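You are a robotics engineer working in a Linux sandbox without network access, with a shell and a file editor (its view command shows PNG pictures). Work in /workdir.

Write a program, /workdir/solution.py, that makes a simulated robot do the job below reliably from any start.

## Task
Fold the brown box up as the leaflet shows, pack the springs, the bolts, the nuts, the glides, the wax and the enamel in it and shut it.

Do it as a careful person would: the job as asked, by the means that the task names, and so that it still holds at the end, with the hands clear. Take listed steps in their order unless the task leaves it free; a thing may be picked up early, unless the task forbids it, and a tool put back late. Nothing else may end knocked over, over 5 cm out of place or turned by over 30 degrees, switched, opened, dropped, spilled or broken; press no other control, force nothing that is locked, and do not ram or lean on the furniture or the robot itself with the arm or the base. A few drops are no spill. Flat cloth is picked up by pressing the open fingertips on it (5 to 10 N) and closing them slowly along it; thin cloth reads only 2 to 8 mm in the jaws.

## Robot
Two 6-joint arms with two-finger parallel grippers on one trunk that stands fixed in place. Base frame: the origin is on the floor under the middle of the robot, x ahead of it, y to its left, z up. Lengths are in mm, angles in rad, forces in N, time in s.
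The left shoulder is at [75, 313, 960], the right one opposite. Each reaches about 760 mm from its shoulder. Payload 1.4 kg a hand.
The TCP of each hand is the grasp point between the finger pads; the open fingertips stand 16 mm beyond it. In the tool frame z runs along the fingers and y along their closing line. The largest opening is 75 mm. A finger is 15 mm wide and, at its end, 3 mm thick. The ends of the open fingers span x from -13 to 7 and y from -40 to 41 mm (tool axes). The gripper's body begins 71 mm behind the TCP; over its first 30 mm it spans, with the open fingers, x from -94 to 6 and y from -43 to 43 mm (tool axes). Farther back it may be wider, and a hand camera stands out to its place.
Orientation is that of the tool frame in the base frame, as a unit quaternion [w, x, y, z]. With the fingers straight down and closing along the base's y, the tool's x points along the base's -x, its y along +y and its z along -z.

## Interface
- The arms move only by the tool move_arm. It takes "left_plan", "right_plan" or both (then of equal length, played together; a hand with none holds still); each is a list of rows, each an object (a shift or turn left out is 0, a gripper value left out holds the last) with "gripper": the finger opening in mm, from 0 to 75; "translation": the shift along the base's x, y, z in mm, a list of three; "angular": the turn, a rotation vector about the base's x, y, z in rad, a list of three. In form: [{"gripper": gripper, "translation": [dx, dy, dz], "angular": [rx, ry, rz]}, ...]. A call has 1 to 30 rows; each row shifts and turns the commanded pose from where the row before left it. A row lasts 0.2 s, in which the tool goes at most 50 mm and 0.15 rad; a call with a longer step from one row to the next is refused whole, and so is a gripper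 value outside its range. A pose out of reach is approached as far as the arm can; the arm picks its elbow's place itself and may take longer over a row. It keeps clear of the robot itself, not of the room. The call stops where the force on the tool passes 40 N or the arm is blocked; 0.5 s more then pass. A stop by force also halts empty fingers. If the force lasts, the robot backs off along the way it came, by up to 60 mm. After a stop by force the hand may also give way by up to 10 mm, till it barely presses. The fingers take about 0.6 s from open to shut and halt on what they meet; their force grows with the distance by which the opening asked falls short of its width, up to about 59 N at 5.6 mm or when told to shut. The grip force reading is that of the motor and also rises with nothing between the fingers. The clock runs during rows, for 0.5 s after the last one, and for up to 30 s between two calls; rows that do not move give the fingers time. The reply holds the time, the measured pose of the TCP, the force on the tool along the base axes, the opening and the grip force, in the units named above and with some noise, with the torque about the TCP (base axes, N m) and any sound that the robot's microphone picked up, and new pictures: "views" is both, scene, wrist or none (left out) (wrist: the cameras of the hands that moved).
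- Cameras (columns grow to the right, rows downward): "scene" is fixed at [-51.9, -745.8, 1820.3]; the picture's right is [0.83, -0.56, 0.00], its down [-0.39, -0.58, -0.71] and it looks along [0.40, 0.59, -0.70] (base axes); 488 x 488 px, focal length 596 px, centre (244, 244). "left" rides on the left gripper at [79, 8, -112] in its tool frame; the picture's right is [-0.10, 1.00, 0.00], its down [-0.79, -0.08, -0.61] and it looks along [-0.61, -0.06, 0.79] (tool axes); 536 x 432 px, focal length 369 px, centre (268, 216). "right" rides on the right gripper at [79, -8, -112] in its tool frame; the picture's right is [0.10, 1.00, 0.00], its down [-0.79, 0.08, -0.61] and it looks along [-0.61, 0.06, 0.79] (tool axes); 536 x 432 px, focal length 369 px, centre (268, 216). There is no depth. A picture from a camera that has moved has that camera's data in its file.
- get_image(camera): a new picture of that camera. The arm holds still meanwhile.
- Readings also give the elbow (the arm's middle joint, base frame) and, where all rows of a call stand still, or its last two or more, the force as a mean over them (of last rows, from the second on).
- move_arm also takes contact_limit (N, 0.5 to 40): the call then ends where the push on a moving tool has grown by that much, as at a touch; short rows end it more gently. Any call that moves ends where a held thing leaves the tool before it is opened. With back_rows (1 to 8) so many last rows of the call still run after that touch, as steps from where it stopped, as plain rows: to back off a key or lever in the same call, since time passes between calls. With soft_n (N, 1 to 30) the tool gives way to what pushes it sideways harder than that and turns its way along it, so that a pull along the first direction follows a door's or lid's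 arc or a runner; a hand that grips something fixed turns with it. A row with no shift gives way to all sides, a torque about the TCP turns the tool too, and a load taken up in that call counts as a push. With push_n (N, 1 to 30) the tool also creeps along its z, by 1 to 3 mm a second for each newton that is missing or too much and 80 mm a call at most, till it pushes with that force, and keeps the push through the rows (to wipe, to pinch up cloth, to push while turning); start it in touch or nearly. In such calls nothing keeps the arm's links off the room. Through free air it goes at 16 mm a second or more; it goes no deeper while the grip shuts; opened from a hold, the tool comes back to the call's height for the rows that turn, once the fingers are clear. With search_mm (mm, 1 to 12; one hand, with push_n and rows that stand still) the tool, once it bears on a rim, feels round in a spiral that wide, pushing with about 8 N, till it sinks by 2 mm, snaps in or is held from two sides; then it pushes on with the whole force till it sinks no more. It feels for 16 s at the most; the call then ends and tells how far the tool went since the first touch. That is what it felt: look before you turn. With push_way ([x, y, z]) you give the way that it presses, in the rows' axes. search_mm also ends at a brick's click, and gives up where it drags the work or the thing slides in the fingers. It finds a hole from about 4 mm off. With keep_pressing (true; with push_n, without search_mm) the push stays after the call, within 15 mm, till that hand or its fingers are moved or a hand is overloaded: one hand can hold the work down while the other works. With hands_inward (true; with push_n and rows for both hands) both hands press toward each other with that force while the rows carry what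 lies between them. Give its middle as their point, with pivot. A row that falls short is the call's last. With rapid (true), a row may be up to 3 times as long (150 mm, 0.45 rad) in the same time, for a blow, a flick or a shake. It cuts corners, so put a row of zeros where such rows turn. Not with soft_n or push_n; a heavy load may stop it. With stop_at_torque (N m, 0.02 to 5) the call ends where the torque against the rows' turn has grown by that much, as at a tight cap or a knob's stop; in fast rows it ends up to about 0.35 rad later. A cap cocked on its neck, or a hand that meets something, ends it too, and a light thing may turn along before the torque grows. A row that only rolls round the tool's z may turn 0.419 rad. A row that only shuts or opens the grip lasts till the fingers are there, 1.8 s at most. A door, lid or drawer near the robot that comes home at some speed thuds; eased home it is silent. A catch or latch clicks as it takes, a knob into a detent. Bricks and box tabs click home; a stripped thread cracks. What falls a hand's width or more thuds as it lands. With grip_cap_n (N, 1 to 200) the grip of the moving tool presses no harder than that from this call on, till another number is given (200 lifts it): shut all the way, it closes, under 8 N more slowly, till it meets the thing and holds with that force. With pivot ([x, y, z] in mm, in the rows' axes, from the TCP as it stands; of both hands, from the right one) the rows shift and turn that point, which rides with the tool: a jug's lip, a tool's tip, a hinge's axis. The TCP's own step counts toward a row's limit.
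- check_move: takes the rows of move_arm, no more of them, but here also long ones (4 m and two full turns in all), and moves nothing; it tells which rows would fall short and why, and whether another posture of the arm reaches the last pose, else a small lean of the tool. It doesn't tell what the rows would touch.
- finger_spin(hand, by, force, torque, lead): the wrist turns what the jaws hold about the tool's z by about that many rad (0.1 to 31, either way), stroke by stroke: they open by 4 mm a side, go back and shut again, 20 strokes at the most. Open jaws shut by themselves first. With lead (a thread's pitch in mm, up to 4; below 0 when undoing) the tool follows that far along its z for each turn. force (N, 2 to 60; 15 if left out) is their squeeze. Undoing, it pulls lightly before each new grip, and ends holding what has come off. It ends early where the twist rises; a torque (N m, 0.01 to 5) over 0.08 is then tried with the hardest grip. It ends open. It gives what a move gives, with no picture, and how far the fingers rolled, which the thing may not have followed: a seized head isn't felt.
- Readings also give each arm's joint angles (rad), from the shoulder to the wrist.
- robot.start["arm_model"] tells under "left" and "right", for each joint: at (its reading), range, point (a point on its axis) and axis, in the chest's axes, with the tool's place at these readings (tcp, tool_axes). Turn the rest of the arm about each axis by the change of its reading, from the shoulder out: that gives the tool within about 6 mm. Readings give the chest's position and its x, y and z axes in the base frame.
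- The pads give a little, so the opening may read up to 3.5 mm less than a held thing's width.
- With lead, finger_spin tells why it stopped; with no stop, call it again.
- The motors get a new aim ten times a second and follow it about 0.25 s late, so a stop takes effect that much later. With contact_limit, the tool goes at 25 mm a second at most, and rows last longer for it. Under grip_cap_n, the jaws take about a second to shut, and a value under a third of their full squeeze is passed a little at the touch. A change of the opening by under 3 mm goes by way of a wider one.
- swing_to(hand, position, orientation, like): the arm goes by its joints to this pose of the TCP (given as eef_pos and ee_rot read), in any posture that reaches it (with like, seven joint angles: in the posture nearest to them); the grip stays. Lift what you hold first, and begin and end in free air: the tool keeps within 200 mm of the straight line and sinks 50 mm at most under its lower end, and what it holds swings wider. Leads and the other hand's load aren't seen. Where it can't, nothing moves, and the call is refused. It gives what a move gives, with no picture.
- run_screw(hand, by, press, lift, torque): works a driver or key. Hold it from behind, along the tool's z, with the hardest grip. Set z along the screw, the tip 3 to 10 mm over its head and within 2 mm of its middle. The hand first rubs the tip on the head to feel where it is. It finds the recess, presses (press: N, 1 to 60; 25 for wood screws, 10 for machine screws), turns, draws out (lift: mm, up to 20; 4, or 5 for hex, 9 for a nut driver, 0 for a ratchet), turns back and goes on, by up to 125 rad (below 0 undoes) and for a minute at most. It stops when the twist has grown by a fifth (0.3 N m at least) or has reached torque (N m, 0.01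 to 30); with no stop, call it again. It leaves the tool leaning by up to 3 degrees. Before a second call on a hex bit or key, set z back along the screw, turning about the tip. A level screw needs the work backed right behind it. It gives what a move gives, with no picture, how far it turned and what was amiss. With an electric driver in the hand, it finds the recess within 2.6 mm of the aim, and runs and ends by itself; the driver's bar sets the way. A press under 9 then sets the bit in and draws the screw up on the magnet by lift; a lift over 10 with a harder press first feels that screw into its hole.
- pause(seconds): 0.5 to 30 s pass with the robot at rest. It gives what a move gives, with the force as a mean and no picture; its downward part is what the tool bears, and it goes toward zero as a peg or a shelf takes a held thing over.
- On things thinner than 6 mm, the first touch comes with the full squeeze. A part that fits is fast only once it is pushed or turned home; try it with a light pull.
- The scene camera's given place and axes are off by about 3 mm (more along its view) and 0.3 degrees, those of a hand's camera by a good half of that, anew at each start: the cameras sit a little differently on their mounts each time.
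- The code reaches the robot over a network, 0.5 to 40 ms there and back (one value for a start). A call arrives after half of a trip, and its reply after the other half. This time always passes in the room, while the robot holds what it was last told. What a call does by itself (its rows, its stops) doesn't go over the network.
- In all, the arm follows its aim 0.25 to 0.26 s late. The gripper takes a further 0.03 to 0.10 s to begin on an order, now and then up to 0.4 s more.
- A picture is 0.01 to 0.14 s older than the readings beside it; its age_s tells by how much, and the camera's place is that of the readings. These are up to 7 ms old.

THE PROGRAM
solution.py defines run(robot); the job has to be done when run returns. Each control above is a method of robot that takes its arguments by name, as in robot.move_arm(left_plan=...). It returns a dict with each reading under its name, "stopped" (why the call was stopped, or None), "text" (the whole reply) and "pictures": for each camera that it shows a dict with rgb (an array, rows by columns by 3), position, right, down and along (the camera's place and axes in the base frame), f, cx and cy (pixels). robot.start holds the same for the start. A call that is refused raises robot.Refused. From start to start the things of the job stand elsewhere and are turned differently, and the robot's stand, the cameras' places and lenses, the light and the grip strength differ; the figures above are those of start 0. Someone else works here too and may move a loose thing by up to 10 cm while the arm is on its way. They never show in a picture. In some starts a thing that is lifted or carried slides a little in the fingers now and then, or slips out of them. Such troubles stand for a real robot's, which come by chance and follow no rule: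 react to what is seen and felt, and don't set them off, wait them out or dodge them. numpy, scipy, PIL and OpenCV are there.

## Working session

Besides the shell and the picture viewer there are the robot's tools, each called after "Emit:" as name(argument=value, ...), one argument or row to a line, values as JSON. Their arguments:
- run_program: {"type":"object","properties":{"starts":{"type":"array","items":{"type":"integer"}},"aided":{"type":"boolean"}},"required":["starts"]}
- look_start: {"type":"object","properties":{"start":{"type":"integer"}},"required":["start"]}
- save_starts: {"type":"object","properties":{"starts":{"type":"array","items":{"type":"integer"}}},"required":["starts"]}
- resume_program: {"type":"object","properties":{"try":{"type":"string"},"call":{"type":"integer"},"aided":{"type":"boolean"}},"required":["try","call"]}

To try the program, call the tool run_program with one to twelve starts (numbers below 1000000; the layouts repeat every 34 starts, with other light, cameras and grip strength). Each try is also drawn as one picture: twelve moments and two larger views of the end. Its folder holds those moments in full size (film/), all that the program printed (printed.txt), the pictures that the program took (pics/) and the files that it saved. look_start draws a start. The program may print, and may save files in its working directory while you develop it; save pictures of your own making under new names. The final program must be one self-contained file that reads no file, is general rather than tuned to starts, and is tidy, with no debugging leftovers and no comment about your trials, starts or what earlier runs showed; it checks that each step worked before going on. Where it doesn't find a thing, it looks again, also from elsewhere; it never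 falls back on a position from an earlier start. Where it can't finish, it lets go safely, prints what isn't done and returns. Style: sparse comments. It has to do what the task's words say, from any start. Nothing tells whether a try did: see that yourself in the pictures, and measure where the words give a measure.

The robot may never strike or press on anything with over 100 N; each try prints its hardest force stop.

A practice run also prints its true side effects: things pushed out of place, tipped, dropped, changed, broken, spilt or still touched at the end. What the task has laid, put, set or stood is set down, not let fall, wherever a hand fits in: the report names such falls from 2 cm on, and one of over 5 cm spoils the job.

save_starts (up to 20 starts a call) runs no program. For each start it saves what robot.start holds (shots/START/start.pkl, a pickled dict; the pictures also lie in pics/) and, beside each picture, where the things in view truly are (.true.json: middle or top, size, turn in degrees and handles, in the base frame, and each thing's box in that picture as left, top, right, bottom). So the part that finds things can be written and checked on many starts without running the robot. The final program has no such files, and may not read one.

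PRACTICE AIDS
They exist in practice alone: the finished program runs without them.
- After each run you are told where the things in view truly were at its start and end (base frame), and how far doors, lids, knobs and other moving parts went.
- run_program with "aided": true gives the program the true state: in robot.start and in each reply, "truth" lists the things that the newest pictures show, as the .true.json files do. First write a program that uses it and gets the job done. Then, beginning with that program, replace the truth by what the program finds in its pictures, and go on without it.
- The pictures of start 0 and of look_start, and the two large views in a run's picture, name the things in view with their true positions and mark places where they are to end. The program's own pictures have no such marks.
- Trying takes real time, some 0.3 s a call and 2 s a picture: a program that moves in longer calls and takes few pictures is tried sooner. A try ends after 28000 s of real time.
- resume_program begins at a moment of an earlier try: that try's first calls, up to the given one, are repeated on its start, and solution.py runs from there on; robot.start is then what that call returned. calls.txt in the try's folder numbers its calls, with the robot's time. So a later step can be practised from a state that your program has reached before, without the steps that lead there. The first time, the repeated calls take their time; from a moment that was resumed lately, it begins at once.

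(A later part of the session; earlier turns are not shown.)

```bash
cd /workdir/dev; cat pack.py
```

```text
# where each item goes if the hand can get there: x, y and turn in the box
SLOTS = {'springs': (52, 20, 90), 'bolts': (-52, 47, 0), 'nuts': (3, 50, 90), 'glides': (-52, -3, 0), 'wax': (12, -55, 0), 'enamel': (-50, -58, 0)}
ROOM = vec(-82, -78, 3), vec(82, 72, 46)
# where each hand can put an item down that is in the blank's way
LAY_BY = {'left': (vec(-60, 245, 0), vec(150, 330, 28)), 'right': (vec(-85, -320, 3), vec(85, -185, 31))}
FINGER_RIM = SKIN.reshape(-1, 5, 2, 3)[::2, ::4].reshape(-1, 3)
PAD = vec(-2, 0, 11)


def fingers(grip):
    rim = FINGER_RIM + (0, grip / 2, 0)
    return np.r_[rim, rim * (1, -1, 1)]


def fits_in(item):
    """Whether an item in the box's frame leaves room for the lid, its wings and its flap."""
    skin = item.skin()
    return (skin.min(0) > ROOM[0] - (9, 11, 20)).all() and (skin.max(0) < ROOM[1] + (9, 8, 5)).all()


class Tray:
    """The open box or a lay-by and what lies there as a map of heights, and the places in it for a held item."""

    def __init__(self, rig, item, others, room=ROOM, margin=3):
        self.rig, self.on_edge, self.others, self.room, self.known = rig, item.tilt() > 60, others, room, {}
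        self.slot = SLOTS[item.name][:2] if room is ROOM else np.mean(room, 0)[:2]
        x, y = np.mgrid[-500:500, -500:500]
        self.height = np.where(((abs(x) > 94) | (y > 83) | (y < -86) & (abs(x) > 36)) & (room is ROOM), 59, room[0][2]).astype(np.float32)
        self.booked = np.zeros_like(self.height)
        for other, (x, y, deg) in SLOTS.items():
            if other in others:
                self.paint(self.height, others[other], others[other].skin()[:, 2].max(), margin)
                self.paint(self.booked, others[other], .7, margin + 4)
            elif other != item.name:
                self.paint(self.booked, Item(other, vec(x, y, 0), swivel(UP, deg)), 1, 4)

    def paint(self, plane, item, value, margin):
        hull = cv2.convexHull(np.rint(item.skin()[:, 1::-1] + 500).astype(np.int32))
        mask = cv2.dilate(cv2.fillConvexPoly(np.zeros(plane.shape, np.uint8), hull, 1), cv2.getStructuringElement(cv2.MORPH_ELLIPSE, (2 * margin + 1,) * 2))
        np.maximum(plane, mask * np.float32(value), out=plane)

    def under(self, plane, spots, points):
        i, j = [np.rint(a[:, :2]).astype(int) @ (1000, 1) for a in (spots + 500, points.clip(-160, 160))]
        return plane.ravel()[i[:, None] + j]

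    def place(self, s, held, width):
        """The cost and the hand's way of the best place for an item held as given in tool axes, or None."""
        key = s, width, *np.rint(np.r_[held.c / 3, abs(held.R[:, 2]) * 12, held.R[0, 2] * held.R[2, 2] * 12, abs(held.R[1, 0]) * (not is_round(held.name))])
            self.known[key] = self.search(s, held, width)

    def search(self, s, held, width):
        best = (45, None)
        for pitch in sorted(range(-42, 43, 7), key=lambda deg: held.out_of(0, DOWN @ ry(np.radians(deg))).tilt()):
            R = DOWN @ ry(np.radians(pitch))
            item = held.out_of(0, R)
            tilt, fall = item.tilt(), item.c[2] - item.toppled().c[2]
            price = abs(pitch) / 25 + (tilt / 5 + fall / 4 if tilt < 48 and fall < 14 else 22 if tilt > 80 and self.on_edge else 99)
            for yaw in range(0, 360, 15) if price < best[0] else ():
                best = min(best, self.at_turn(s, held, width, swivel(UP, yaw) @ R, price), key=lambda b: b[0])
        return best if best[1] else None

    def at_turn(self, s, held, width, R, price):
        rig, item = self.rig, held.out_of(0, R)
        foot = vec(*item.c[:2], item.skin()[:, 2].min())
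        flat = item.toppled().skin() - foot
        body, hand = np.r_[item.skin()[::2] - foot, flat], np.r_[fingers(width + 12), PALM] @ R.T - foot
        low, high = (self.room[0] - body.min(0))[:2], (self.room[1] - body.max(0))[:2]
        corners = grid(*[np.linspace(a, b, 3) for a, b in zip(low, high)], (3,))
        margin = vec(*[min(ik(s, rig.F @ (p - foot + UP * h) + rig.o, rig.F @ R)[1] + h / 2e3 for h in (0, 110)) for p in corners]).reshape(3, 3)
        if margin.max() < .1 or (low > high).any():
            return 99, None
        spots = grid(*[np.linspace(a, b, 25) for a, b in zip(low, high)], (0,))
        blend = np.maximum(0, 1 - abs(np.linspace(0, 2, 25)[:, None] - np.arange(3)))
        margin = (blend @ margin @ blend.T).ravel()
        below = self.under(self.height, spots, body)
        spots[:, 2] = below.max(1)
        borne = (below > spots[:, 2:] - 2).mean(1)
        lift = np.maximum((self.under(self.height, spots, hand) - hand[:, 2]).max(1) - spots[:, 2], 0)
        cost = price + np.linalg.norm(spots[:, :2] - self.slot, axis=1) / 20 + lift + np.maximum(.25 - margin, 0) * 30
        cost += np.where(spots[:, 2] > 4, 20 * (1.35 - borne), 10 * self.under(self.booked, spots, body).mean(1))
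        cost += 99 * ((margin < .1) | (lift > 6) | (borne < .75) | (spots[:, 2] + flat[:, 2].max() > self.room[1][2]))
        k = cost.argmin()
        return cost[k], Way(spots[k] + UP * lift[k] - foot, R, at=(0, 0, 0))


def in_hand(item, w, axis):
    """An item in tool axes, once the jaws have centred it and squared its given axis with them."""
    held = item.into(w.tcp(), w.R)
    a = w.R.T @ axis
    square = turn(np.cross(a, (0, 1, 0)) * np.sign(a[1]))
    return Item(item.name, held.c * (1, 0, 1), square @ held.R)


def grasps(item, height_under):
    """Ways of putting the open fingers round an item: cost, way, the item's axis between them and its width."""
    k = abs(item.R[2]).argmax()
    if is_round(item.name):
        axes = [(item.R @ level(deg), item.half[0]) for deg in range(0, 360, 20)] + [(item.R[:, 2] * m, item.half[2]) for m in (1, -1)]
    else:
        axes = [(item.R[:, j] * m, item.half[j]) for j in range(3) for m in (1, -1)]
    for axis, half in axes:
        if half > 31 or abs(axis[2]) > .65:
            continue
        lean = np.degrees(np.arcsin(abs(axis[2])))
        for follow in (1, .5) if lean > 8 else (0,):
            y = unit(axis * (1, 1, follow))
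            upright = aim(y * y[2] - UP, np.cross(UP, y))
            for pitch in (0, -14, 14, -26, 26, -34, 34, -41, 41):
                for spare in (13, 8):
                    w = Way(item.c, upright @ ry(np.radians(pitch)), min(75, 2 * (half + spare)), at=PAD)
                    P = np.r_[fingers(w.grip), fingers(2 * half)] @ w.R.T + w.tcp()
                    lift = max(0, (height_under(P) + 3 - P[:, 2]).max() / -upright[2, 2])
                    if lift < (item.half[2] - 1 if k == 2 else 6):
                        cost = lift * .8 + abs(pitch) / 12 + lean * (1.2 - follow) / 4 + (13 - w.grip / 2 + half) * .7
                        yield cost, w.by(-upright[:, 2] * lift), axis, 2 * half


def backed(w, mm):
    return w.by(-w.R[:, 2] * mm)


class Packer(Bench):
    carrier = None

    def height_under(self, P):
        return np.where(within(PARTS['near wing'][3], P) | within(PARTS['lid'][3], P), 3, ground(P @ self.rig.F.T + self.rig.o, self.board) - self.rig.o[2])

    def raised(self, w, mm):
        """The way moved up, square to its closing line. From under the stand's edge a hand comes out along its fingers."""
        if (self.rig.F @ w.p + self.rig.o)[0] < 215 and w.R[0, 2] < 0:
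            return backed(w, -mm / w.R[2, 2])
        return w.by(unit(UP - w.R[:, 1] * w.R[2, 1]) * mm)

    def standing(self):
        return {name: frame for name, frame in self.shape().items() if name.split()[0] in ('near', 'far', 'front', 'top', 'inner') and 'wing' not in name}

    def choose(self, name, tray, keep=None):
        """The best grasp from which the item can also be put in the box: hand, way, axis and width. keep is a grasp to stay near."""
        rig, item = self.rig, self.loose[name].into(self.rig.o, self.rig.F)
        planner, walls, best = self.planner(name), self.standing(), (60, None)
        options = [(cost + (np.linalg.norm(log(w.R @ keep[1].R.T)) * 8 + 9 * (s != keep[0]) if keep else 0), s, w, axis, width)
                   for cost, w, axis, width in grasps(item, self.height_under) for s in SIGN if ik(s, rig.F @ w.tcp() + rig.o, rig.F @ w.R)[1] > 0]
        for cost, s, w, axis, width in sorted(options, key=lambda o: o[0]):
            if cost + 1 > best[0] or best[1] and len(tray.known) > 6:
                break
            room = planner.rate(s, [(w, walls), (backed(w, 40).but(grip=75), walls), (backed(w, 90).but(grip=75), walls)], clear_of_tip=64)[0]
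            room = min(room, panel_gap(fingers(w.grip) @ w.R.T + w.tcp(), walls) - 3)
            cost += max(0, 12 - room) * .7
            if room > 0 and cost + 1 < best[0]:
                place = tray.place(s, in_hand(item, w, axis), width)
                if place and cost + place[0] < best[0]:
                    best = cost + place[0], (s, w, axis, width)
                    note = f'cost {cost:.1f}+{place[0]:.1f} room {room:.0f}'  #D
        if best[1]: print('  choose', name, best[1][0], note, 'z', best[1][1].R[:, 2] * 57, 'x', best[1][1].R[:, 0], best[1][1].grip, best[1][3])  #D
        return best[1]

    def screens(self):
        """The upper halves of the walls, which may hide items."""
        walls = [np.c_[PARTS[name][3], np.zeros(len(PARTS[name][3]))] @ Q.T + t for name, (Q, t) in self.standing().items()]
        return [np.maximum(P, (-1e3, -1e3, 27)) @ self.rig.F.T + self.rig.o for P in walls if P[:, 2].max() > 27]

    def spot(self, name, view):
        """Notes where a view shows an item, if it does."""
        item = find_item(name, [view], self.board, self.rig.o, self.loose[name])
        report_item(self, name, item, 'spot')  #D
        self.loose[name] = item or self.loose[name]
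        return item

    def glance(self, name, s):
        self.rig.snap([s], 'wrist')
        return self.spot(name, Shot(self.rig, s).view(self.rig.cal[s], screens=self.screens()))

    def peer(self, name, place, roll=0, tilt=0):
        """Looks for an item at a place with the nearer hand."""
        rig = self.rig
        s = 'left' if (rig.F @ place + rig.o)[1] > 0 else 'right'
        shot = self.look_at(s, place, roll, tilt, (-35, 0, 128))
        return shot and self.spot(name, shot.view(rig.cal[s], screens=self.screens()))

    def locate(self, name):
        """Looks for an item where it was, then over the whole bench."""
        rig, known = self.rig, self.loose[name]
        if known and any(self.peer(name, known.into(rig.o, rig.F).c, roll, tilt) for roll, tilt in ((30, 0), (-40, 10))):
            return
        for s in SIGN:
            self.park(s)
        rig.snap(SIGN, 'scene')
        if self.spot(name, self.scene_view(self.screens())):
            self.peer(name, self.loose[name].into(rig.o, rig.F).c)
            return
        places = grid((-170, 0, 170), (440, 260, 80, -100, -280, -460, -620), (0,))
        start = known.into(rig.o, rig.F).c if known else vec(0, 0, 0)
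        if not any(self.peer(name, place) for place in sorted(places, key=lambda p: np.linalg.norm(p - start))):
            raise Trouble(f'the {name} cannot be found')

    def lower(self, s, w, height):
        """Comes down on w in short steps; gives the height at which something bore the hand, or 0."""
        rig = self.rig
        free = rig.push(s)[2]
        for h in np.arange(0, height - 2, 6)[::-1]:
            ok = rig.go({s: self.raised(w, h)}, step=6, rest=2)
            above = rig.here(s, w.at, True).p[2] - w.p[2]
            rig.show(f'lower {h} free {free:.1f}', s)  #D
            if not ok or free - rig.push(s)[2] > 7 and above > h + 1:
                return max(above, 0)
        return 0

    def nudge(self, name):
        """Drags an item that cannot be gripped where it lies toward the middle of an arm's reach."""
        rig, item = self.rig, self.loose[name].into(self.rig.o, self.rig.F)
        if (abs(item.c[:2]) < 95).all():
            raise Trouble(f'the {name} cannot be gripped in the box')
        s = 'left' if self.loose[name].c[1] > 0 else 'right'
        planner, walls, bearing = self.planner(name), self.standing(), self.bearing(s, item.c)
        hand = fingers(0)

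        def options():
            for course in range(0, 360, 30):
                d = level(bearing + course)
                swept = (item.skin()[::3] + np.arange(0, 101, 20)[:, None, None] * d).reshape(-1, 3)
                x, y, _ = rig.F @ (item.c + d * 90) + rig.o - (60, 300 * SIGN[s], 0)
                cost = abs(np.hypot(x, y) - 380) / 10 + max(0, 220 - x) / 5 + max(0, y + 300 * SIGN[s] + 170 - rig.wall) / 3
                cost += 20 * ((self.height_under(swept) - swept[:, 2]).max() > 8 and item.tilt() < 5)
                cost += 20 * (min([other.gaps(swept).min() for other in planner.items], default=9) < 4) + 35 * (panel_gap(swept[len(swept) // 6:], walls) < 6)
                for tilt in (0, 20, -20, 30, -30, 38, 44):
                    for roll in (0, -50, 50, -95, 95):
                        R = swivel(np.cross(level(bearing), UP), tilt) @ aim(-UP, level(bearing + 180 + roll))

                        def way(mm, R=R, d=d):
                            P = (hand - TIP) @ R.T + (*(item.c + d * mm)[:2], 0)
                            return Way((*(item.c + d * mm)[:2], (np.maximum(self.height_under(P), self.height_under(P + d * 10)) + 3 - P[:, 2]).max()), R, 0)
                        first = next(mm for mm in range(-20, -140, -5) if item.gaps(hand @ R.T + way(mm).tcp()).min() > 7 or mm < -130)
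                        if first > -90:
                            yield cost + abs(tilt) / 6, s, [(way(mm).by(UP * h), walls) for mm in (first, first + 100) for h in (0, 100)], (way, first)
        found = planner.best(options())
        if not found or found[0][1] < 0:
            raise Trouble(f'the {name} cannot be reached')
        way, first = found[0][-1]
        print('  nudge', name, found[0][:3], way(first).p, way(first + 100).p, way(0).R[:, 2] * 57, way(0).R[:, 0])  #D
        self.park(OTHER[s])
        self.travel(s, way(first), grip_cap_n=10)
        rig.reach(s, way(first).by(UP * 30), tol=2, step=20)
        if self.lower(s, way(first), 30) < 5:
            for mm in range(first + 25, first + 101, 25):
                rig.go({s: [way(k) for k in (mm - 17, mm - 8, mm)]}, step=5, rest=1)
                rig.show('drag', s)  #D
                if np.linalg.norm(rig.here(s).p - way(mm).p) > 16:
                    break
        now = rig.here(s)
        rig.go({s: [now.by(unit(way(first).p - way(0).p) * 8), now.by(unit(way(first).p - way(0).p) * 8 + UP * 40)]}, step=10)
        self.loose[name] = Item(name, item.c + (now.p - way(first).p) * (.8, .8, 0), item.R).out_of(rig.o, rig.F)

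    def pick(self, name, tray):
        """Grips an item and lifts it; gives the hand, the item in its axes and the width, or None."""
        rig, choice = self.rig, self.choose(name, tray)
        if not choice:
            return self.nudge(name)
        for back in (90, 40):
            for _ in range(3):
                s, w, axis, width = choice
                look = backed(w, back).but(grip=75)
                if np.linalg.norm(log(rig.here(s).R @ w.R.T)) > .3 or np.linalg.norm(rig.here(s, w.at).p - look.p) > 70:
                    self.park(OTHER[s])
                    self.travel(s, backed(w, 90).but(grip=75), grip_cap_n=25)
                rig.go({s: look}, step=20, rest=3)
                if not self.glance(name, s) and back == 90 and not self.peer(name, w.p):
                    return
                choice = self.choose(name, tray, choice)
                if not choice:
                    return
                if choice[0] == s and np.linalg.norm(choice[1].p - w.p) < 12 and np.linalg.norm(log(choice[1].R @ w.R.T)) < .3:
                    break
        s, w, axis, width = choice
        rig.reach(s, self.raised(w, 24), tol=1.5, step=15, grip_cap_n=25)
        above = self.lower(s, w, 24)
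        if above < 5:
            shut = self.raised(w, above + (above > 0)).but(grip=0)
            held = in_hand(self.loose[name].into(rig.o, rig.F), rig.here(s), axis)
            rig.go({s: shut}, rest=7)
            print('  grip', name, rig.last[s + '_grip_width'], width)  #D
            if -6 < rig.last[s + '_grip_width'] - width < 5:
                self.carrier = s
                if rig.go({s: [self.raised(shut, 30), backed(self.raised(shut, 30), 45)]}, step=10) and rig.last[s + '_grip_width'] > width - 6:
                    return s, held, width
                return self.set_down()
        self.let_go(s, w.grip)

    def let_go(self, s, grip):
        rig = self.rig
        now = rig.here(s, loaded=True)
        rig.go({s: now}, step=4)
        rig.go({s: now.but(grip=min(grip, 75))}, rest=4)
        clear = self.raised(now, 30)
        clear = clear.by(UP * max(0, 70 - clear.p[2]))
        rig.go({s: [self.raised(now, 10), self.raised(now, 30), clear, backed(clear, 15).but(grip=75)]}, step=12, rest=3)
        self.carrier = None

    def set_down(self):
        """Lowers what a hand still carries onto whatever is under it."""
        rig, s = self.rig, self.carrier
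        now = rig.here(s)
        if rig.last[s + '_grip_width'] > 8:
            self.lower(s, self.raised(now, -now.p[2] - 8), now.p[2] + 8)
        self.let_go(s, rig.last[s + '_grip_width'] + 12)

    def withdraw(self):
        """Lets go of everything and takes both hands to rest."""
        rig = self.rig
        if self.carrier:
            self.set_down()
        busy = [s for s in SIGN if not self.parked(s)]
        for s in busy:
            width = rig.last[s + '_grip_width']
            now = rig.here(s, loaded=True).but(grip=min(75, width + 20) if width > 1.5 else None)
            rig.go({s: now}, step=6, rest=3)
            if now.p[2] < 90:
                with suppress(Trouble):
                    rig.go({s: self.above(s, backed(now, 35), 0)}, step=10)
        for s in sorted(busy, key=lambda s: -SIGN[s] * rig.here(s).p[1]):
            self.edge_away(s)
            self.park(s)

    def edge_away(self, s):
        """Moves a hand up and outward in short steps till it is well clear of the other arm."""
        rig = self.rig
        for _ in range(5):
            other, now = rig.balls(OTHER[s]), rig.here(s)
            if ball_gap(rig.balls(s), other) > 25:
                break
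            steps = [now.by(d) for d in grid((-15, 0, 15), (0, 20 * SIGN[s]), (5, 20)) if rig.joints(s, now.by(d), 1)[2] > 0]
            rig.go({s: max(steps, key=lambda w: ball_gap(arm_balls(s, rig.joints(s, w, 1)[0]), other), default=now)}, step=10, rest=1)

    def put(self, name, s, held, width, tray):
        """Sets the held item down in the box. Where it lands on another's edge, it tries again with more room."""
        rig, placed = self.rig, tray.place(s, held, width)
        for margin in (7, 11, None):
            if not placed:
                break
            w = placed[1]
            hang = max(((TIP - held.skin()) @ R[2]).max() for R in (rig.here(s).R, w.R))
            if not self.travel(s, w, height=75 + hang, rest=2):
                break
            self.look(s)
            if not rig.reach(s, self.raised(w, 26), tol=1.5, step=15) or rig.last[s + '_grip_width'] < width - 6:
                break
            placed = self.lower(s, w, 26) > 9 and margin and Tray(rig, self.loose[name], tray.others, tray.room, margin).place(s, held, width)
            if not placed:
                self.carrier = None
        now = rig.here(s, loaded=True)
        self.loose[name] = held.out_of(now.tcp(), now.R).toppled().out_of(rig.o, rig.F)
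        report_item(self, name, self.loose[name], 'put')  #D
        if self.carrier:
            self.set_down()
        else:
            self.let_go(s, width + 12)

    def carry(self, name, room, done):
        """Takes an item to the box or a lay-by, as often as it takes till it is seen to lie as it should."""
        rig, seen = self.rig, False
        for _ in range(8):
            if not seen:
                self.locate(name)
            item = self.loose[name].into(rig.o, rig.F)
            others = self.packed if room is ROOM else {other.name: other for other in self.planner(name).items}
            tray = Tray(rig, item, others, room)
            if done(item, tray):
                return item
            got, seen = self.pick(name, tray), False
            if got:
                self.put(name, *got, tray)
                felt = self.loose[name]
                seen = self.glance(name, got[0]) or self.peer(name, felt.into(rig.o, rig.F).c, 30)
                if seen and np.linalg.norm(seen.c - felt.c) < 15 and felt.tilt() < 60:
                    self.loose[name] = Item(name, felt.c + (seen.c - felt.c) * (.4, .4, 0), felt.R, seen.sightings)
        raise Trouble(f'the {name} cannot be put in place')

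    def pack(self, name):
        def done(item, tray):
            wedged = (abs(item.c[:2]) < 92).all() and item.skin()[:, 2].max() < 58
            return fits_in(item) or wedged and not self.choose(name, tray)
        self.packed[name] = self.carry(name, ROOM, done)
        del self.loose[name]

    def pack_all(self):
        for name in list(ITEMS) * 2:
            print('==', name, self.rig.robot.n)  #D
            try:
                if name in self.loose:
                    self.pack(name)
            except Trouble as why:
                print(f'{name}: {why}')
                self.withdraw()
                self.seek_box()
        if self.loose:
            raise Trouble('not packed: ' + ', '.join(self.loose))
```

```bash
cd /workdir/dev; cat bench.py rig3.py; cat main_dev.py main.py harness.py debug.py
```

```text
# where each hand's camera looks at the flat blank (x, y), with the hand's roll and tilt
SURVEY = {'left': ((0, 110, 0, 0), (-30, 100, 80, 0), (20, 10, 45, 15), (-40, -20, 0, 30), (30, 130, -45, 10), (-10, 60, -90, 0), (0, 200, -60, 20), (-90, 280, 0, 0), (70, 290, 0, 0)),
          'right': ((0, -270, 0, 0), (-30, -250, -80, 0), (20, -120, -45, 15), (-40, -40, 0, 30), (30, -280, 45, 10), (-10, -170, 90, 0), (0, -370, 60, 20), (-90, -440, 0, 0), (70, -450, 0, 0))}


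class Bench:
    """What is known of the box and the items, how the hands get about, and how they look."""

    def __init__(self, robot):
        self.rig = Rig(robot)
        self.rig.o = vec(0, 0, BOARD_TOP)
        self.board, self.scene = (vec(2000, 0, BOARD_TOP), np.eye(3)), camera_pose(robot.start['pictures']['scene'])
        self.angle, self.latched = dict(FLAT), set()
        self.loose, self.packed, self.tried = {}, {}, []

    def planner(self, without=None):
        items = {**{name: item.into(self.rig.o, self.rig.F) for name, item in self.loose.items() if item}, **self.packed}
        return Planner(self.rig, self.board[0], [item for name, item in items.items() if name != without])

    def shape(self, **changes):
        return frames({**self.angle, **changes})

    def bearing(self, s, spot):
        away = self.rig.F.T @ (self.rig.F @ spot + self.rig.o - (60, 300 * SIGN[s], 0))
        return np.degrees(np.arctan2(away[1], away[0]))

    def rest_way(self, s, back=0):
        rig = self.rig
        Q = rz(np.arcsin(min(.64, (rig.wall - 385) / 390)) if s == 'left' else -.7 - back / 300)
        return Way(rig.F.T @ (vec(60, 300 * SIGN[s], 930 + back) + Q[:, 0] * 275 - rig.o), rig.F.T @ Q @ DOWN)

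    def parked(self, s):
        return np.linalg.norm(self.rig.here(s).p - self.rest_way(s).p) < 25

    def park(self, s):
        if not self.parked(s):
            self.travel(s, self.rest_way(s))

    def aside(self, s, w):
        """The same pose, moved toward the arm's own side of the table."""
        rig = self.rig
        p = rig.F @ w.p + rig.o - (60, 300 * SIGN[s], 0)
        shift = SIGN[s] * np.clip(-SIGN[s] * p[1] - 40, 0, 150)
        yaw = np.arctan2(p[1] + shift, p[0]) - np.arctan2(p[1], p[0])
        return w.but(p=w.p + rig.F[1] * shift, R=rz(yaw) @ w.R)

    def passing(self, s, w):
        """A pose on the way, drawn toward the middle of the arm's reach till it is clear of the stand, the wall and the leaflet."""
        radius = np.hypot(*(self.rig.F @ w.p + self.rig.o)[:2] - (60, 300 * SIGN[s]))
        planner, inward = self.planner(), level(self.bearing(s, w.p)) * np.sign(340 - radius)
        return max((w.by(inward * mm) for mm in (0, 20, 40, 60)), key=lambda v: min(12, planner.room(s, v, {})[0]))

    def above(self, s, w, height):
        """The pose raised to a height, and drawn in a little if the arm would be stretched out there."""
        ways = [w.by(UP * max(0, height - w.p[2]) - level(self.bearing(s, w.p)) * mm) for mm in (0, 5, 10, 15, 20)]
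        return next((v for v in ways if self.rig.joints(s, v, 1)[2] > .02), ways[0])

    def travel(self, s, w, height=100, **kw):
        """Up, across (by the arm's own side if the other arm is in the way) and on to a pose above w."""
        rig = self.rig
        start, end = self.above(s, rig.here(s), height), self.above(s, w.slack().but(p=w.tcp() + w.R @ TIP, at=TIP), height)
        for a, b in ((start, end), (self.aside(s, start), self.aside(s, end))):
            q0, q1 = rig.joints(s, a)[0], rig.joints(s, b)[0]
            n = int(abs(q1 - q0).max() / .25) + 1
            ways = [start, a]
            for k in range(1, n):
                p, R = fk(s, q0 + (q1 - q0) * k / n)
                p = rig.F.T @ (p + R @ TIP - rig.o)
                ways.append(self.passing(s, Way((*p[:2], a.p[2] + (b.p[2] - a.p[2]) * k / n), rig.F.T @ R, w.grip)))
            ways += [b, end]
            gaps = [ball_gap(arm_balls(s, rig.joints(s, v, 1)[0]), rig.balls(OTHER[s])) for v in ways]
            if min(gaps) > min(gaps[0], gaps[-1], 60) - 2:
                break
        return rig.go({s: [v for v, u in zip(ways, ways[1:] + [None]) if v is not u]}, **kw)

    def scene_view(self, screens=()):
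        return View(self.rig.last['pictures']['scene'], *self.scene, (1, .05), [self.rig.balls(s) for s in SIGN], screens)

    def look_at(self, s, spot, roll=0, tilt=0, at=(-18, 0, 139)):
        """Takes a hand's camera to where it sees a spot, as near to the given roll and tilt as it can, for a picture."""
        bearing, placed = self.bearing(s, spot), self.shape()
        options = []
        for lean in (-20, 0, 10, 20, 30, 40):
            for more in (0, -30, 30, -60, 60, -90, 90):
                R = swivel(np.cross(level(bearing), UP), lean) @ aim(-UP, level(bearing + 180 + roll + more))
                w = Way(spot, R, 75, at=at)
                w = Way(w.tcp() + R @ TIP, R, 75)
                w = w.by(UP * max(0, 100 - w.p[2]))
                options.append((abs(lean - tilt) / 8 + abs(more) / 20, s, [(w, placed)], w))
        for *_, w in self.planner().best(options)[:1]:
            self.park(OTHER[s])
            if self.travel(s, w, rest=4, views='wrist'):
                return Shot(self.rig, s)

    def survey(self):
        """Finds the blank, calibrates the cameras and the arms on it, and finds the items."""
        rig = self.rig
        for tries in range(5):
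            views = [self.scene_view()]
            found = find_blank(views[0])
            if found:
                rig.wall = found[0][1] + 525
                if tries:
                    break
            for s in SIGN:
                self.travel(s, self.rest_way(s, 40 * tries).but(grip=75))
            rig.snap(SIGN, 'scene')
        else:
            raise Trouble('the blank is not to be seen')
        self.board = rig.o, rig.F = found
        self.scene = views[0].c, views[0].R
        for s in SIGN:
            for shift in (0, 25, -25):
                shots = [self.look_at(s, vec(x + shift, y - abs(shift) * SIGN[s], 0), roll, tilt) for x, y, roll, tilt in SURVEY[s]]
                shots = [shot for shot in shots if shot]
                x, agree = calibrate(shots, *found)
                if agree >= 6:
                    break
            else:
                raise Trouble(f'the {s} camera does not make out the blank')
            rig.cal[s] = x
            views += [shot.view(x) for shot in shots[-4:]]
            self.park(s)
        self.loose = {name: find_item(name, views, self.board, rig.o) for name in ITEMS}

    def look(self, s, *guesses, loaded=False):
        """Updates the box's place and crease angles from the cameras, trusting that of hand s most.

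        Each guess names creases that may have turned far, with their ranges; the one that fits best is taken."""
        rig = self.rig
        hands = [s] + [OTHER[s]] * (not self.parked(OTHER[s]))
        rig.snap(hands, 'both')
        views = [Shot(rig, hand, loaded or hand != s).view(rig.cal[hand], (.4, .12) if hand == s else (1.5, .4)) for hand in hands] + [self.scene_view()]

        def best(stray):
            found = []
            for loose in guesses or [{}]:
                free = [name for name, deg in self.angle.items() if (abs(deg) > 5 or PARTS[name][0] in loose) and name not in self.latched]
                found.append(Sighting(views, rig.o, rig.F, self.angle, loose, free, stray))
            return max(found, key=lambda seen: seen.points * (1.5 - .5 / max(seen.share, .1)))
        seen = best(7)
        if seen.share < .72:
            wide = best(26)
            seen = wide if wide.points > seen.points * 1.12 else seen
        if seen.points < 40 or seen.share < .36:
            print('  lost', seen.points, seen.share)  #D
            raise Trouble('the box is not to be made out')
        rig.o, rig.F, self.angle = seen.o, seen.F, seen.angle
        report(self, seen, seen.support)  #D
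        return seen

    def seek_box(self):
        """Finds the box afresh, with both hands out of the way."""
        rig = self.rig
        for s in SIGN:
            self.park(s)
        rig.snap(SIGN, 'scene')
        rig.o, rig.F = find_box(self.scene_view(), rig.o, rig.F, self.angle)
        print('  seek', rig.o - self.board[0], np.degrees(log(rig.F)[2]))  #D
        self.look_at('left', vec(-40, 60, 0), 0, 15, (-35, 0, 150))
        self.look('left')


FLEX = vec(0, 0.03, 0.11, 0.33, 0.53, 0)
PLAY = vec(0, 0.11, 0.15, 0.14, 0.12, 0)
MASSES = vec(1.2, 1.0, 0.45, 0.4, 0.7) * 9.81e-3
STIFF = vec(200, 330, 300, 12, 12, 9)
STICK = np.radians([.13, .25, .2, .5, .42, .55])
TIP = vec(0, 0, 16)
UP = vec(0, 0, 1)
OTHER = {'left': 'right', 'right': 'left'}


class Trouble(Exception):
    pass


def true_pose(side, q, x, load=0):
    """Where the tool truly is, given joint readings, the arm's calibration x and outside torques."""
    pts, axes, p, R = chain(side, q)
    cs = np.array([(pts[1] + pts[2]) / 2, (pts[2] + pts[3]) / 2, (pts[3] + pts[4]) / 2, pts[4] + R[:, 2] * 20, pts[4] + R @ vec(5, 0, 70)])
    t = np.zeros(6)
    for j in range(1, 6):
        d = MASSES[j - 1:] @ (cs[j - 1:] - pts[j])
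        t[j] = d[0] * axes[j][1] - d[1] * axes[j][0]
    t = t - load
    p, R = fk(side, q + np.radians(x[:6] + FLEX * t + PLAY * np.tanh(t / .05)))
    B = turn(np.radians(x[9:12]))
    o = vec(60, 300 * SIGN[side], 920)
    return B @ (p - o) + o + x[6:9], B @ R


def unit(v):
    return np.asarray(v, float) / np.linalg.norm(v)


def aim(z, x):
    z = unit(z)
    x = unit(vec(*x) - z * (z @ x))
    return np.array([x, np.cross(z, x), z]).T


def swivel(axis, deg):
    return turn(np.asarray(axis) * np.radians(deg))


def level(deg):
    return vec(np.cos(np.radians(deg)), np.sin(np.radians(deg)), 0)


class Way:
    """A hand's goal: the tool point `at` lies at p, with axes R, and pushes with `force`."""

    def __init__(self, p, R, grip=None, force=(0, 0, 0), at=TIP):
        self.p, self.R, self.grip, self.force, self.at = vec(*p), R, grip, vec(*force), vec(*at)

    def but(self, **kw):
        return Way(**{**self.__dict__, **kw})

    def by(self, d):
        return self.but(p=self.p + d)

    def slack(self):
        return self.but(force=(0, 0, 0))

    def tcp(self):
        return self.p - self.R @ self.at


class Rig:
    """Both arms, moved in a working frame with origin o and axes F."""

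    def __init__(self, robot):
        self.robot = robot
        self.last = robot.start
        self.cal = {s: np.zeros(18) for s in SIGN}
        self.o, self.F = vec(0, 0, 0), np.eye(3)
        self.cmd = {s: self.read(s) for s in SIGN}
        self.aim = {s: self.q(s) for s in SIGN}
        self.drag = {s: np.zeros(6) for s in SIGN}
        self.goal = {}
        self.sounds, self.slipped = [], False
        self.wall = max(leftmost(self.balls('left')) + 20, 510)

    def read(self, s):
        return vec(*self.last[s + '_eef_pos']), quat(self.last[s + '_ee_rot'])

    def q(self, s):
        return np.delete(self.last[s + '_joint angles'], 2)

    def balls(self, s):
        return arm_balls(s, self.q(s), self.last[s + '_grip_width'])

    def strain(self, s):
        return STIFF * (ik(s, *self.cmd[s])[0] - ik(s, *self.read(s))[0] - self.drag[s])

    def here(self, s, at=TIP, loaded=False):
        q = self.q(s)
        p, R = true_pose(s, q, self.cal[s], self.strain(s) if loaded else 0)
        p = p + self.read(s)[0] - fk(s, q)[0]
        return Way(self.F.T @ (p + R @ at - self.o), self.F.T @ R, at=at)

    def push(self, s, at=TIP):
        """The force that the tool exerts, from how far the joints trail their aims."""
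        pts, axes, p, R = chain(s, self.q(s))
        doubt = STIFF * np.maximum(STICK, .004)
        J = np.cross(axes, p + R @ at - pts) / 1000
        return self.F.T @ np.linalg.lstsq(J / doubt[:, None], self.strain(s) / doubt, rcond=None)[0]

    def joints(self, s, w, rounds=3):
        """Joint readings at which the hand is truly at w, the torques for its push, and the margin of reach."""
        R = self.F @ w.R
        p = self.F @ w.tcp() + self.o
        pr, Rr = p, R
        for _ in range(rounds):
            q = ik(s, pr, Rr)[0]
            pts, axes, p0, R0 = chain(s, q)
            tau = (np.cross(p0 + R0 @ w.at - pts, self.F @ w.force) * axes).sum(1) / 1000
            pt, Rt = true_pose(s, q, self.cal[s], tau)
            pr, Rr = p - (pt - p0), R0 @ Rt.T @ R
        q, m = ik(s, pr, Rr)
        return q, tau, m

    def command(self, s, w):
        q, tau, m = self.joints(s, w)
        if m < 0:
            print('  REACH', s, w.p, np.degrees(q), round(m, 2))
        if w is not self.goal.get(s):
            self.drag[s] = np.clip(self.drag[s] + 4 * (q - self.aim[s]), -STICK, STICK)
        self.aim[s], self.goal[s] = q, w
        return fk(s, q + tau / STIFF + self.drag[s])

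    def guard(self, stations):
        """Refuses a move on which the arms would come too near each other."""
        now = {s: self.q(s) for s in SIGN}
        least = min(10, ball_gap(*[arm_balls(s, now[s]) for s in SIGN]) - 3)
        for station in stations:
            then = {**now, **{s: self.joints(s, w, 1)[0] for s, w in station.items()}}
            for k in (.33, .67, 1):
                if ball_gap(*[arm_balls(s, now[s] + k * (then[s] - now[s])) for s in SIGN]) < least:
                    raise Trouble('the arms would meet')
            now = then

    def go(self, goals, step=35, rot=.12, rest=0, views='none', **kw):
        """Moves the hands through their lists of ways; False if the move ended early."""
        goals, self.slipped = {s: g if isinstance(g, list) else [g] for s, g in goals.items()}, False
        plans, passed = {s: [] for s in goals}, {s: [self.cmd[s]] for s in goals}
        count = max(len(g) for g in goals.values())
        self.guard([{s: g[min(k, len(g) - 1)] for s, g in goals.items()} for k in range(count)])
        for k in range(count):
            legs = {}
            for s, g in goals.items():
                w = g[min(k, len(g) - 1)]
                p, R = self.command(s, w)
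                legs[s] = p - self.cmd[s][0], log(R @ self.cmd[s][1].T), w.grip
                self.cmd[s] = p, R
            n = int(max(1, *[np.ceil(max(np.linalg.norm(d) / step, np.linalg.norm(a) / rot)) for d, a, _ in legs.values()]))
            for s, (d, a, grip) in legs.items():
                row = {'translation': (d / n).tolist(), 'angular': (a / n).tolist()}
                plans[s] += [row if grip is None else {**row, 'gripper': float(grip)}] * n
                p, R = passed[s][-1]
                passed[s] += [(p + d * (j + 1) / n, turn(a * (j + 1) / n) @ R) for j in range(n)]
        n = len(plans[s]) + rest
        for i in range(0, n, 30):
            rows = {s + '_plan': (p + [{}] * rest)[i:i + 30] for s, p in plans.items()}
            self.note(self.robot.move_arm(**rows, views=views if i + 30 >= n else 'none', **kw))
            short = [k for k in self.last if 'out of reach' in k]
            if self.last['stopped'] or short:
                print('  STOP', (self.last['stopped'] or '')[:70], [(k, self.last[k]) for k in short])
                if 'blocked' in (self.last['stopped'] or '') and leftmost(self.balls('left')) > self.wall - 45:
                    self.wall = leftmost(self.balls('left')) - 5
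                self.slipped = 'held thing' in (self.last['stopped'] or '')
                done = i + int(re.search(r'row (\d+)', self.last['stopped'])[1]) if self.slipped else 0
                for s in SIGN:
                    self.pin(s, passed[s][min(done, len(passed[s]) - 1)] if self.slipped and s in goals else self.read(s))
                return False
        return True

    def note(self, reply):
        self.last = reply
        self.sounds += re.findall('[a-z]+', str(reply.get('heard', '')))

    def pin(self, s, pose):
        """A stop leaves the commanded pose unknown; a swing to a stated pose close by settles it."""
        for p, R in (pose, self.read(s), (self.read(s)[0] + 3 * UP, self.read(s)[1])):
            try:
                self.note(self.robot.swing_to(hand=s, position=p.tolist(), orientation=np.roll(Rot.from_matrix(R).as_quat(), 1).tolist(), like=self.last[s + '_joint angles']))
            except self.robot.Refused as e:
                print('  refused', s, e)
                continue
            if not self.last['stopped']:
                self.cmd[s] = p, R
                return
        self.cmd[s] = self.read(s)

    def reach(self, s, ways, tol=1., **kw):
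        """Goes to a pose in free air and works off what joint friction leaves."""
        ok = self.go({s: ways}, rest=3, **kw)
        w = self.goal[s]
        for _ in range(3):
            if not ok or abs(w.p - self.here(s, w.at).p).max() < tol:
                break
            e = self.aim[s] - ik(s, *self.read(s))[0]
            fresh = np.where(e * self.drag[s] > 0, self.drag[s] + e, np.sign(e) * STICK * .8)
            self.drag[s] = np.where(abs(e) > vec(1, 1, 1.5, 2.5, 2.5, 5) * 1e-3, fresh, self.drag[s])
            ok = self.go({s: w}, rest=2)
        return ok

    def snap(self, hands, views):
        self.note(self.robot.move_arm(**{s + '_plan': [{}] for s in hands}, views=views))

    def wait(self, seconds):
        self.note(self.robot.pause(seconds=seconds))

    def show(self, label, s):
        g = self.goal[s]
        h = self.here(s, g.at, True)
        print(f'{self.robot.n} {label} {s[0]} at', h.p, 'err', h.p - g.p, np.degrees(log(h.R @ g.R.T)), 'push', self.push(s, g.at))


def run(robot):
    job = Folder(robot)
    begin(job)
    job.survey()
    for name, item in job.loose.items():
        if not item:
            with suppress(Trouble):
                job.locate(name)
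        report_item(job, name, job.loose[name], 'survey')
    stages = [('sides', job.fold_sides), ('ears', job.fold_ears), ('front', job.fold_front), ('fill', job.fill), ('wings', job.fold_lid_flaps), ('lid', job.close)]
    for label, step in stages:
        print('==', label, robot.n, round(job.rig.last['time']))
        try:
            step()
        except Exception as e:
            import traceback
            print('!!', label, e if isinstance(e, Trouble) else traceback.format_exc())
            with suppress(Trouble):
                job.withdraw()
            if label in ('sides', 'front'):
                break
    job.withdraw()
    peek(job, 'left', 'end')
    print('== end', robot.n, round(job.rig.last['time']))


def run(robot):
    job = Folder(robot)
    begin(job)
    job.survey()
    for name, item in job.loose.items():
        if not item:
            job.locate(name)
        report_item(job, name, job.loose[name], 'survey')
    stages = [('sides', job.fold_sides), ('ears', job.fold_ears), ('front', job.fold_front)] + [(name, job.pack, name) for name in ITEMS]
    stages += [('wings', job.stand_up, 'far wing', 'near wing', 'flap'), ('lid', job.close)]
    for label, step, *args in stages:
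        print('==', label, robot.n, round(job.rig.last['time']))
        try:
            step(*args)
        except Trouble as e:
            print('!!', label, e)
            job.withdraw()
            if label == 'sides':
                break
        except Exception:
            import traceback
            print('!! crash', label, traceback.format_exc())
            job.withdraw()
    job.withdraw()
    peek(job, 'left', 'end')
    print('== end', robot.n, round(job.rig.last['time']))


import pickle as _pk


class _Logged:
    def __init__(self, robot):
        self._r = robot
        self.start = robot.start
        self.Refused = robot.Refused
        self._f = open('log.pkl', 'wb')
        self.n = 0
        self.truth = {}
        if STATE: self.n, self.truth = STATE['n'], STATE['truth']
        self._note('start', {}, robot.start)

    def _note(self, name, kw, out):
        o = dict(out)
        o['pictures'] = {c: {**{k: v for k, v in p.items() if k != 'rgb'}, 'png': cv2.imencode('.png', p['rgb'])[1]}
                         for c, p in out.get('pictures', {}).items()}
        self.last_truth = out.get('truth', []) or []
        for t in self.last_truth:
            self.truth[t['name'].replace('brown box ', '')] = t
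        _pk.dump((self.n, name, kw, o), self._f)
        self._f.flush()
        for k in out:
            if 'sound' in k or 'heard' in k: print('   HEARD', self.n, k, out[k])

    def mark(self, label, **data):
        _pk.dump((self.n, 'mark', dict(label=label, **data), {}), self._f)
        self._f.flush()

    def __getattr__(self, name):
        fn = getattr(self._r, name)

        def call(**kw):
            out = fn(**kw)
            self.n += 1
            self._note(name, kw, out)
            return out
        return call


_run = run


def run(robot):
    import sys, traceback
    np.set_printoptions(precision=1, suppress=True, linewidth=200)
    out, sys.stdout = sys.stdout, open('out.txt', 'w', buffering=1)
    try:
        _run(_Logged(robot))
    except Exception:
        traceback.print_exc(file=sys.stdout)
        print(traceback.format_exc()[-300:], file=out)
    sys.stdout = out
    print(' '.join(l.strip()[:70] for l in open('out.txt') if l.startswith('!!') or l.startswith('Not done'))[-300:])


TN = {'near': 'right side', 'far': 'left side', 'front': 'front wall', 'top': 'wall top', 'inner': 'inner wall', 'back': 'back wall', 'lid': 'lid', 'flap': 'lid flap',
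      'near wing': 'right lid wing', 'far wing': 'left lid wing', **{f'{a} {e} ear': f'{b} {e} ear' for a, b in (('near', 'right'), ('far', 'left')) for e in ('front', 'back')}}
DEV = {'o': None, 'was': {}}


def true_box(job):
    b = job.rig.robot.truth.get('brown box')
    return b and (vec(*b['centre'][:2], 751), rz(np.radians(b['yaw'] + 180)))


def report(job, seen, loose):
    r = job.rig.robot
    if not r.truth:
        print(r.n, f'look {seen.points:.0f} {seen.share:.2f}', job.rig.o[:2], {k: f'{seen.angle[k]:.0f} s{seen.support[k]:.0f}' for k in loose})
        return
    O, F = true_box(job)
    T = {k: r.truth[n]['now'] for k, n in TN.items() if n in r.truth}
    moved, err = O - DEV['O'], (job.rig.o - job.board[0]) - (O - DEV['O'])
    print(r.n, f'look {seen.points:.0f} {seen.share:.2f} moved', moved[:2], 'err', err[:2], f'{np.degrees(log(job.rig.F @ job.board[1].T @ DEV["F"] @ F.T)[2]):.1f} tilt {r.truth["brown box"]["tilt"]}',
          {k: f'{seen.angle[k]:.0f}/{T.get(k)} s{seen.support[k]:.0f}' for k in loose},
          'OFF', {k: f'{seen.angle[k]:.0f}/{v}' for k, v in T.items() if k not in loose and abs(seen.angle[k] - v) > 4},
          'NEW', {k: v for k, v in T.items() if k not in loose and abs(v - DEV['was'].get(k, 0)) > 3})
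    DEV['was'].update({k: v for k, v in T.items() if k in loose or abs(v - DEV['was'].get(k, 0)) > 3})


def report_item(job, name, item, label=''):
    r = job.rig.robot
    t = r.truth.get(name)
    if item is None or not t or 'O' not in DEV:
        print(r.n, label, name, item and item.c, t and t['centre'])
        return
    own = item.into(*job.board)
    c = DEV['F'].T @ (vec(*t['centre']) - DEV['O'])
    yaw = (np.degrees(np.arctan2(own.R[1, 0], own.R[0, 0]) + log(DEV['F'])[2]) - t['yaw'] + 90) % 180 - 90
    print(r.n, label, name, 'true', c, 'err', own.c - c, f'yaw {yaw * (not is_round(name)):.0f} tilt {item.tilt():.0f}/{t["tilt"]}')


def begin(job):
    if job.rig.robot.truth:
        DEV['O'], DEV['F'] = true_box(job)


def peek(job, s, name):
    r = job.rig.robot
    if r.truth and name in ('end', 'near', 'far', 'near wing', 'far wing'):
        job.rig.snap([s], 'scene')
        T = {k: r.truth[n]['now'] for k, n in TN.items() if n in r.truth}
        print(r.n, 'peek', name, {k: v for k, v in T.items() if k == name or abs(v - DEV['was'].get(k, 0)) > 2 or name == 'end'})
```

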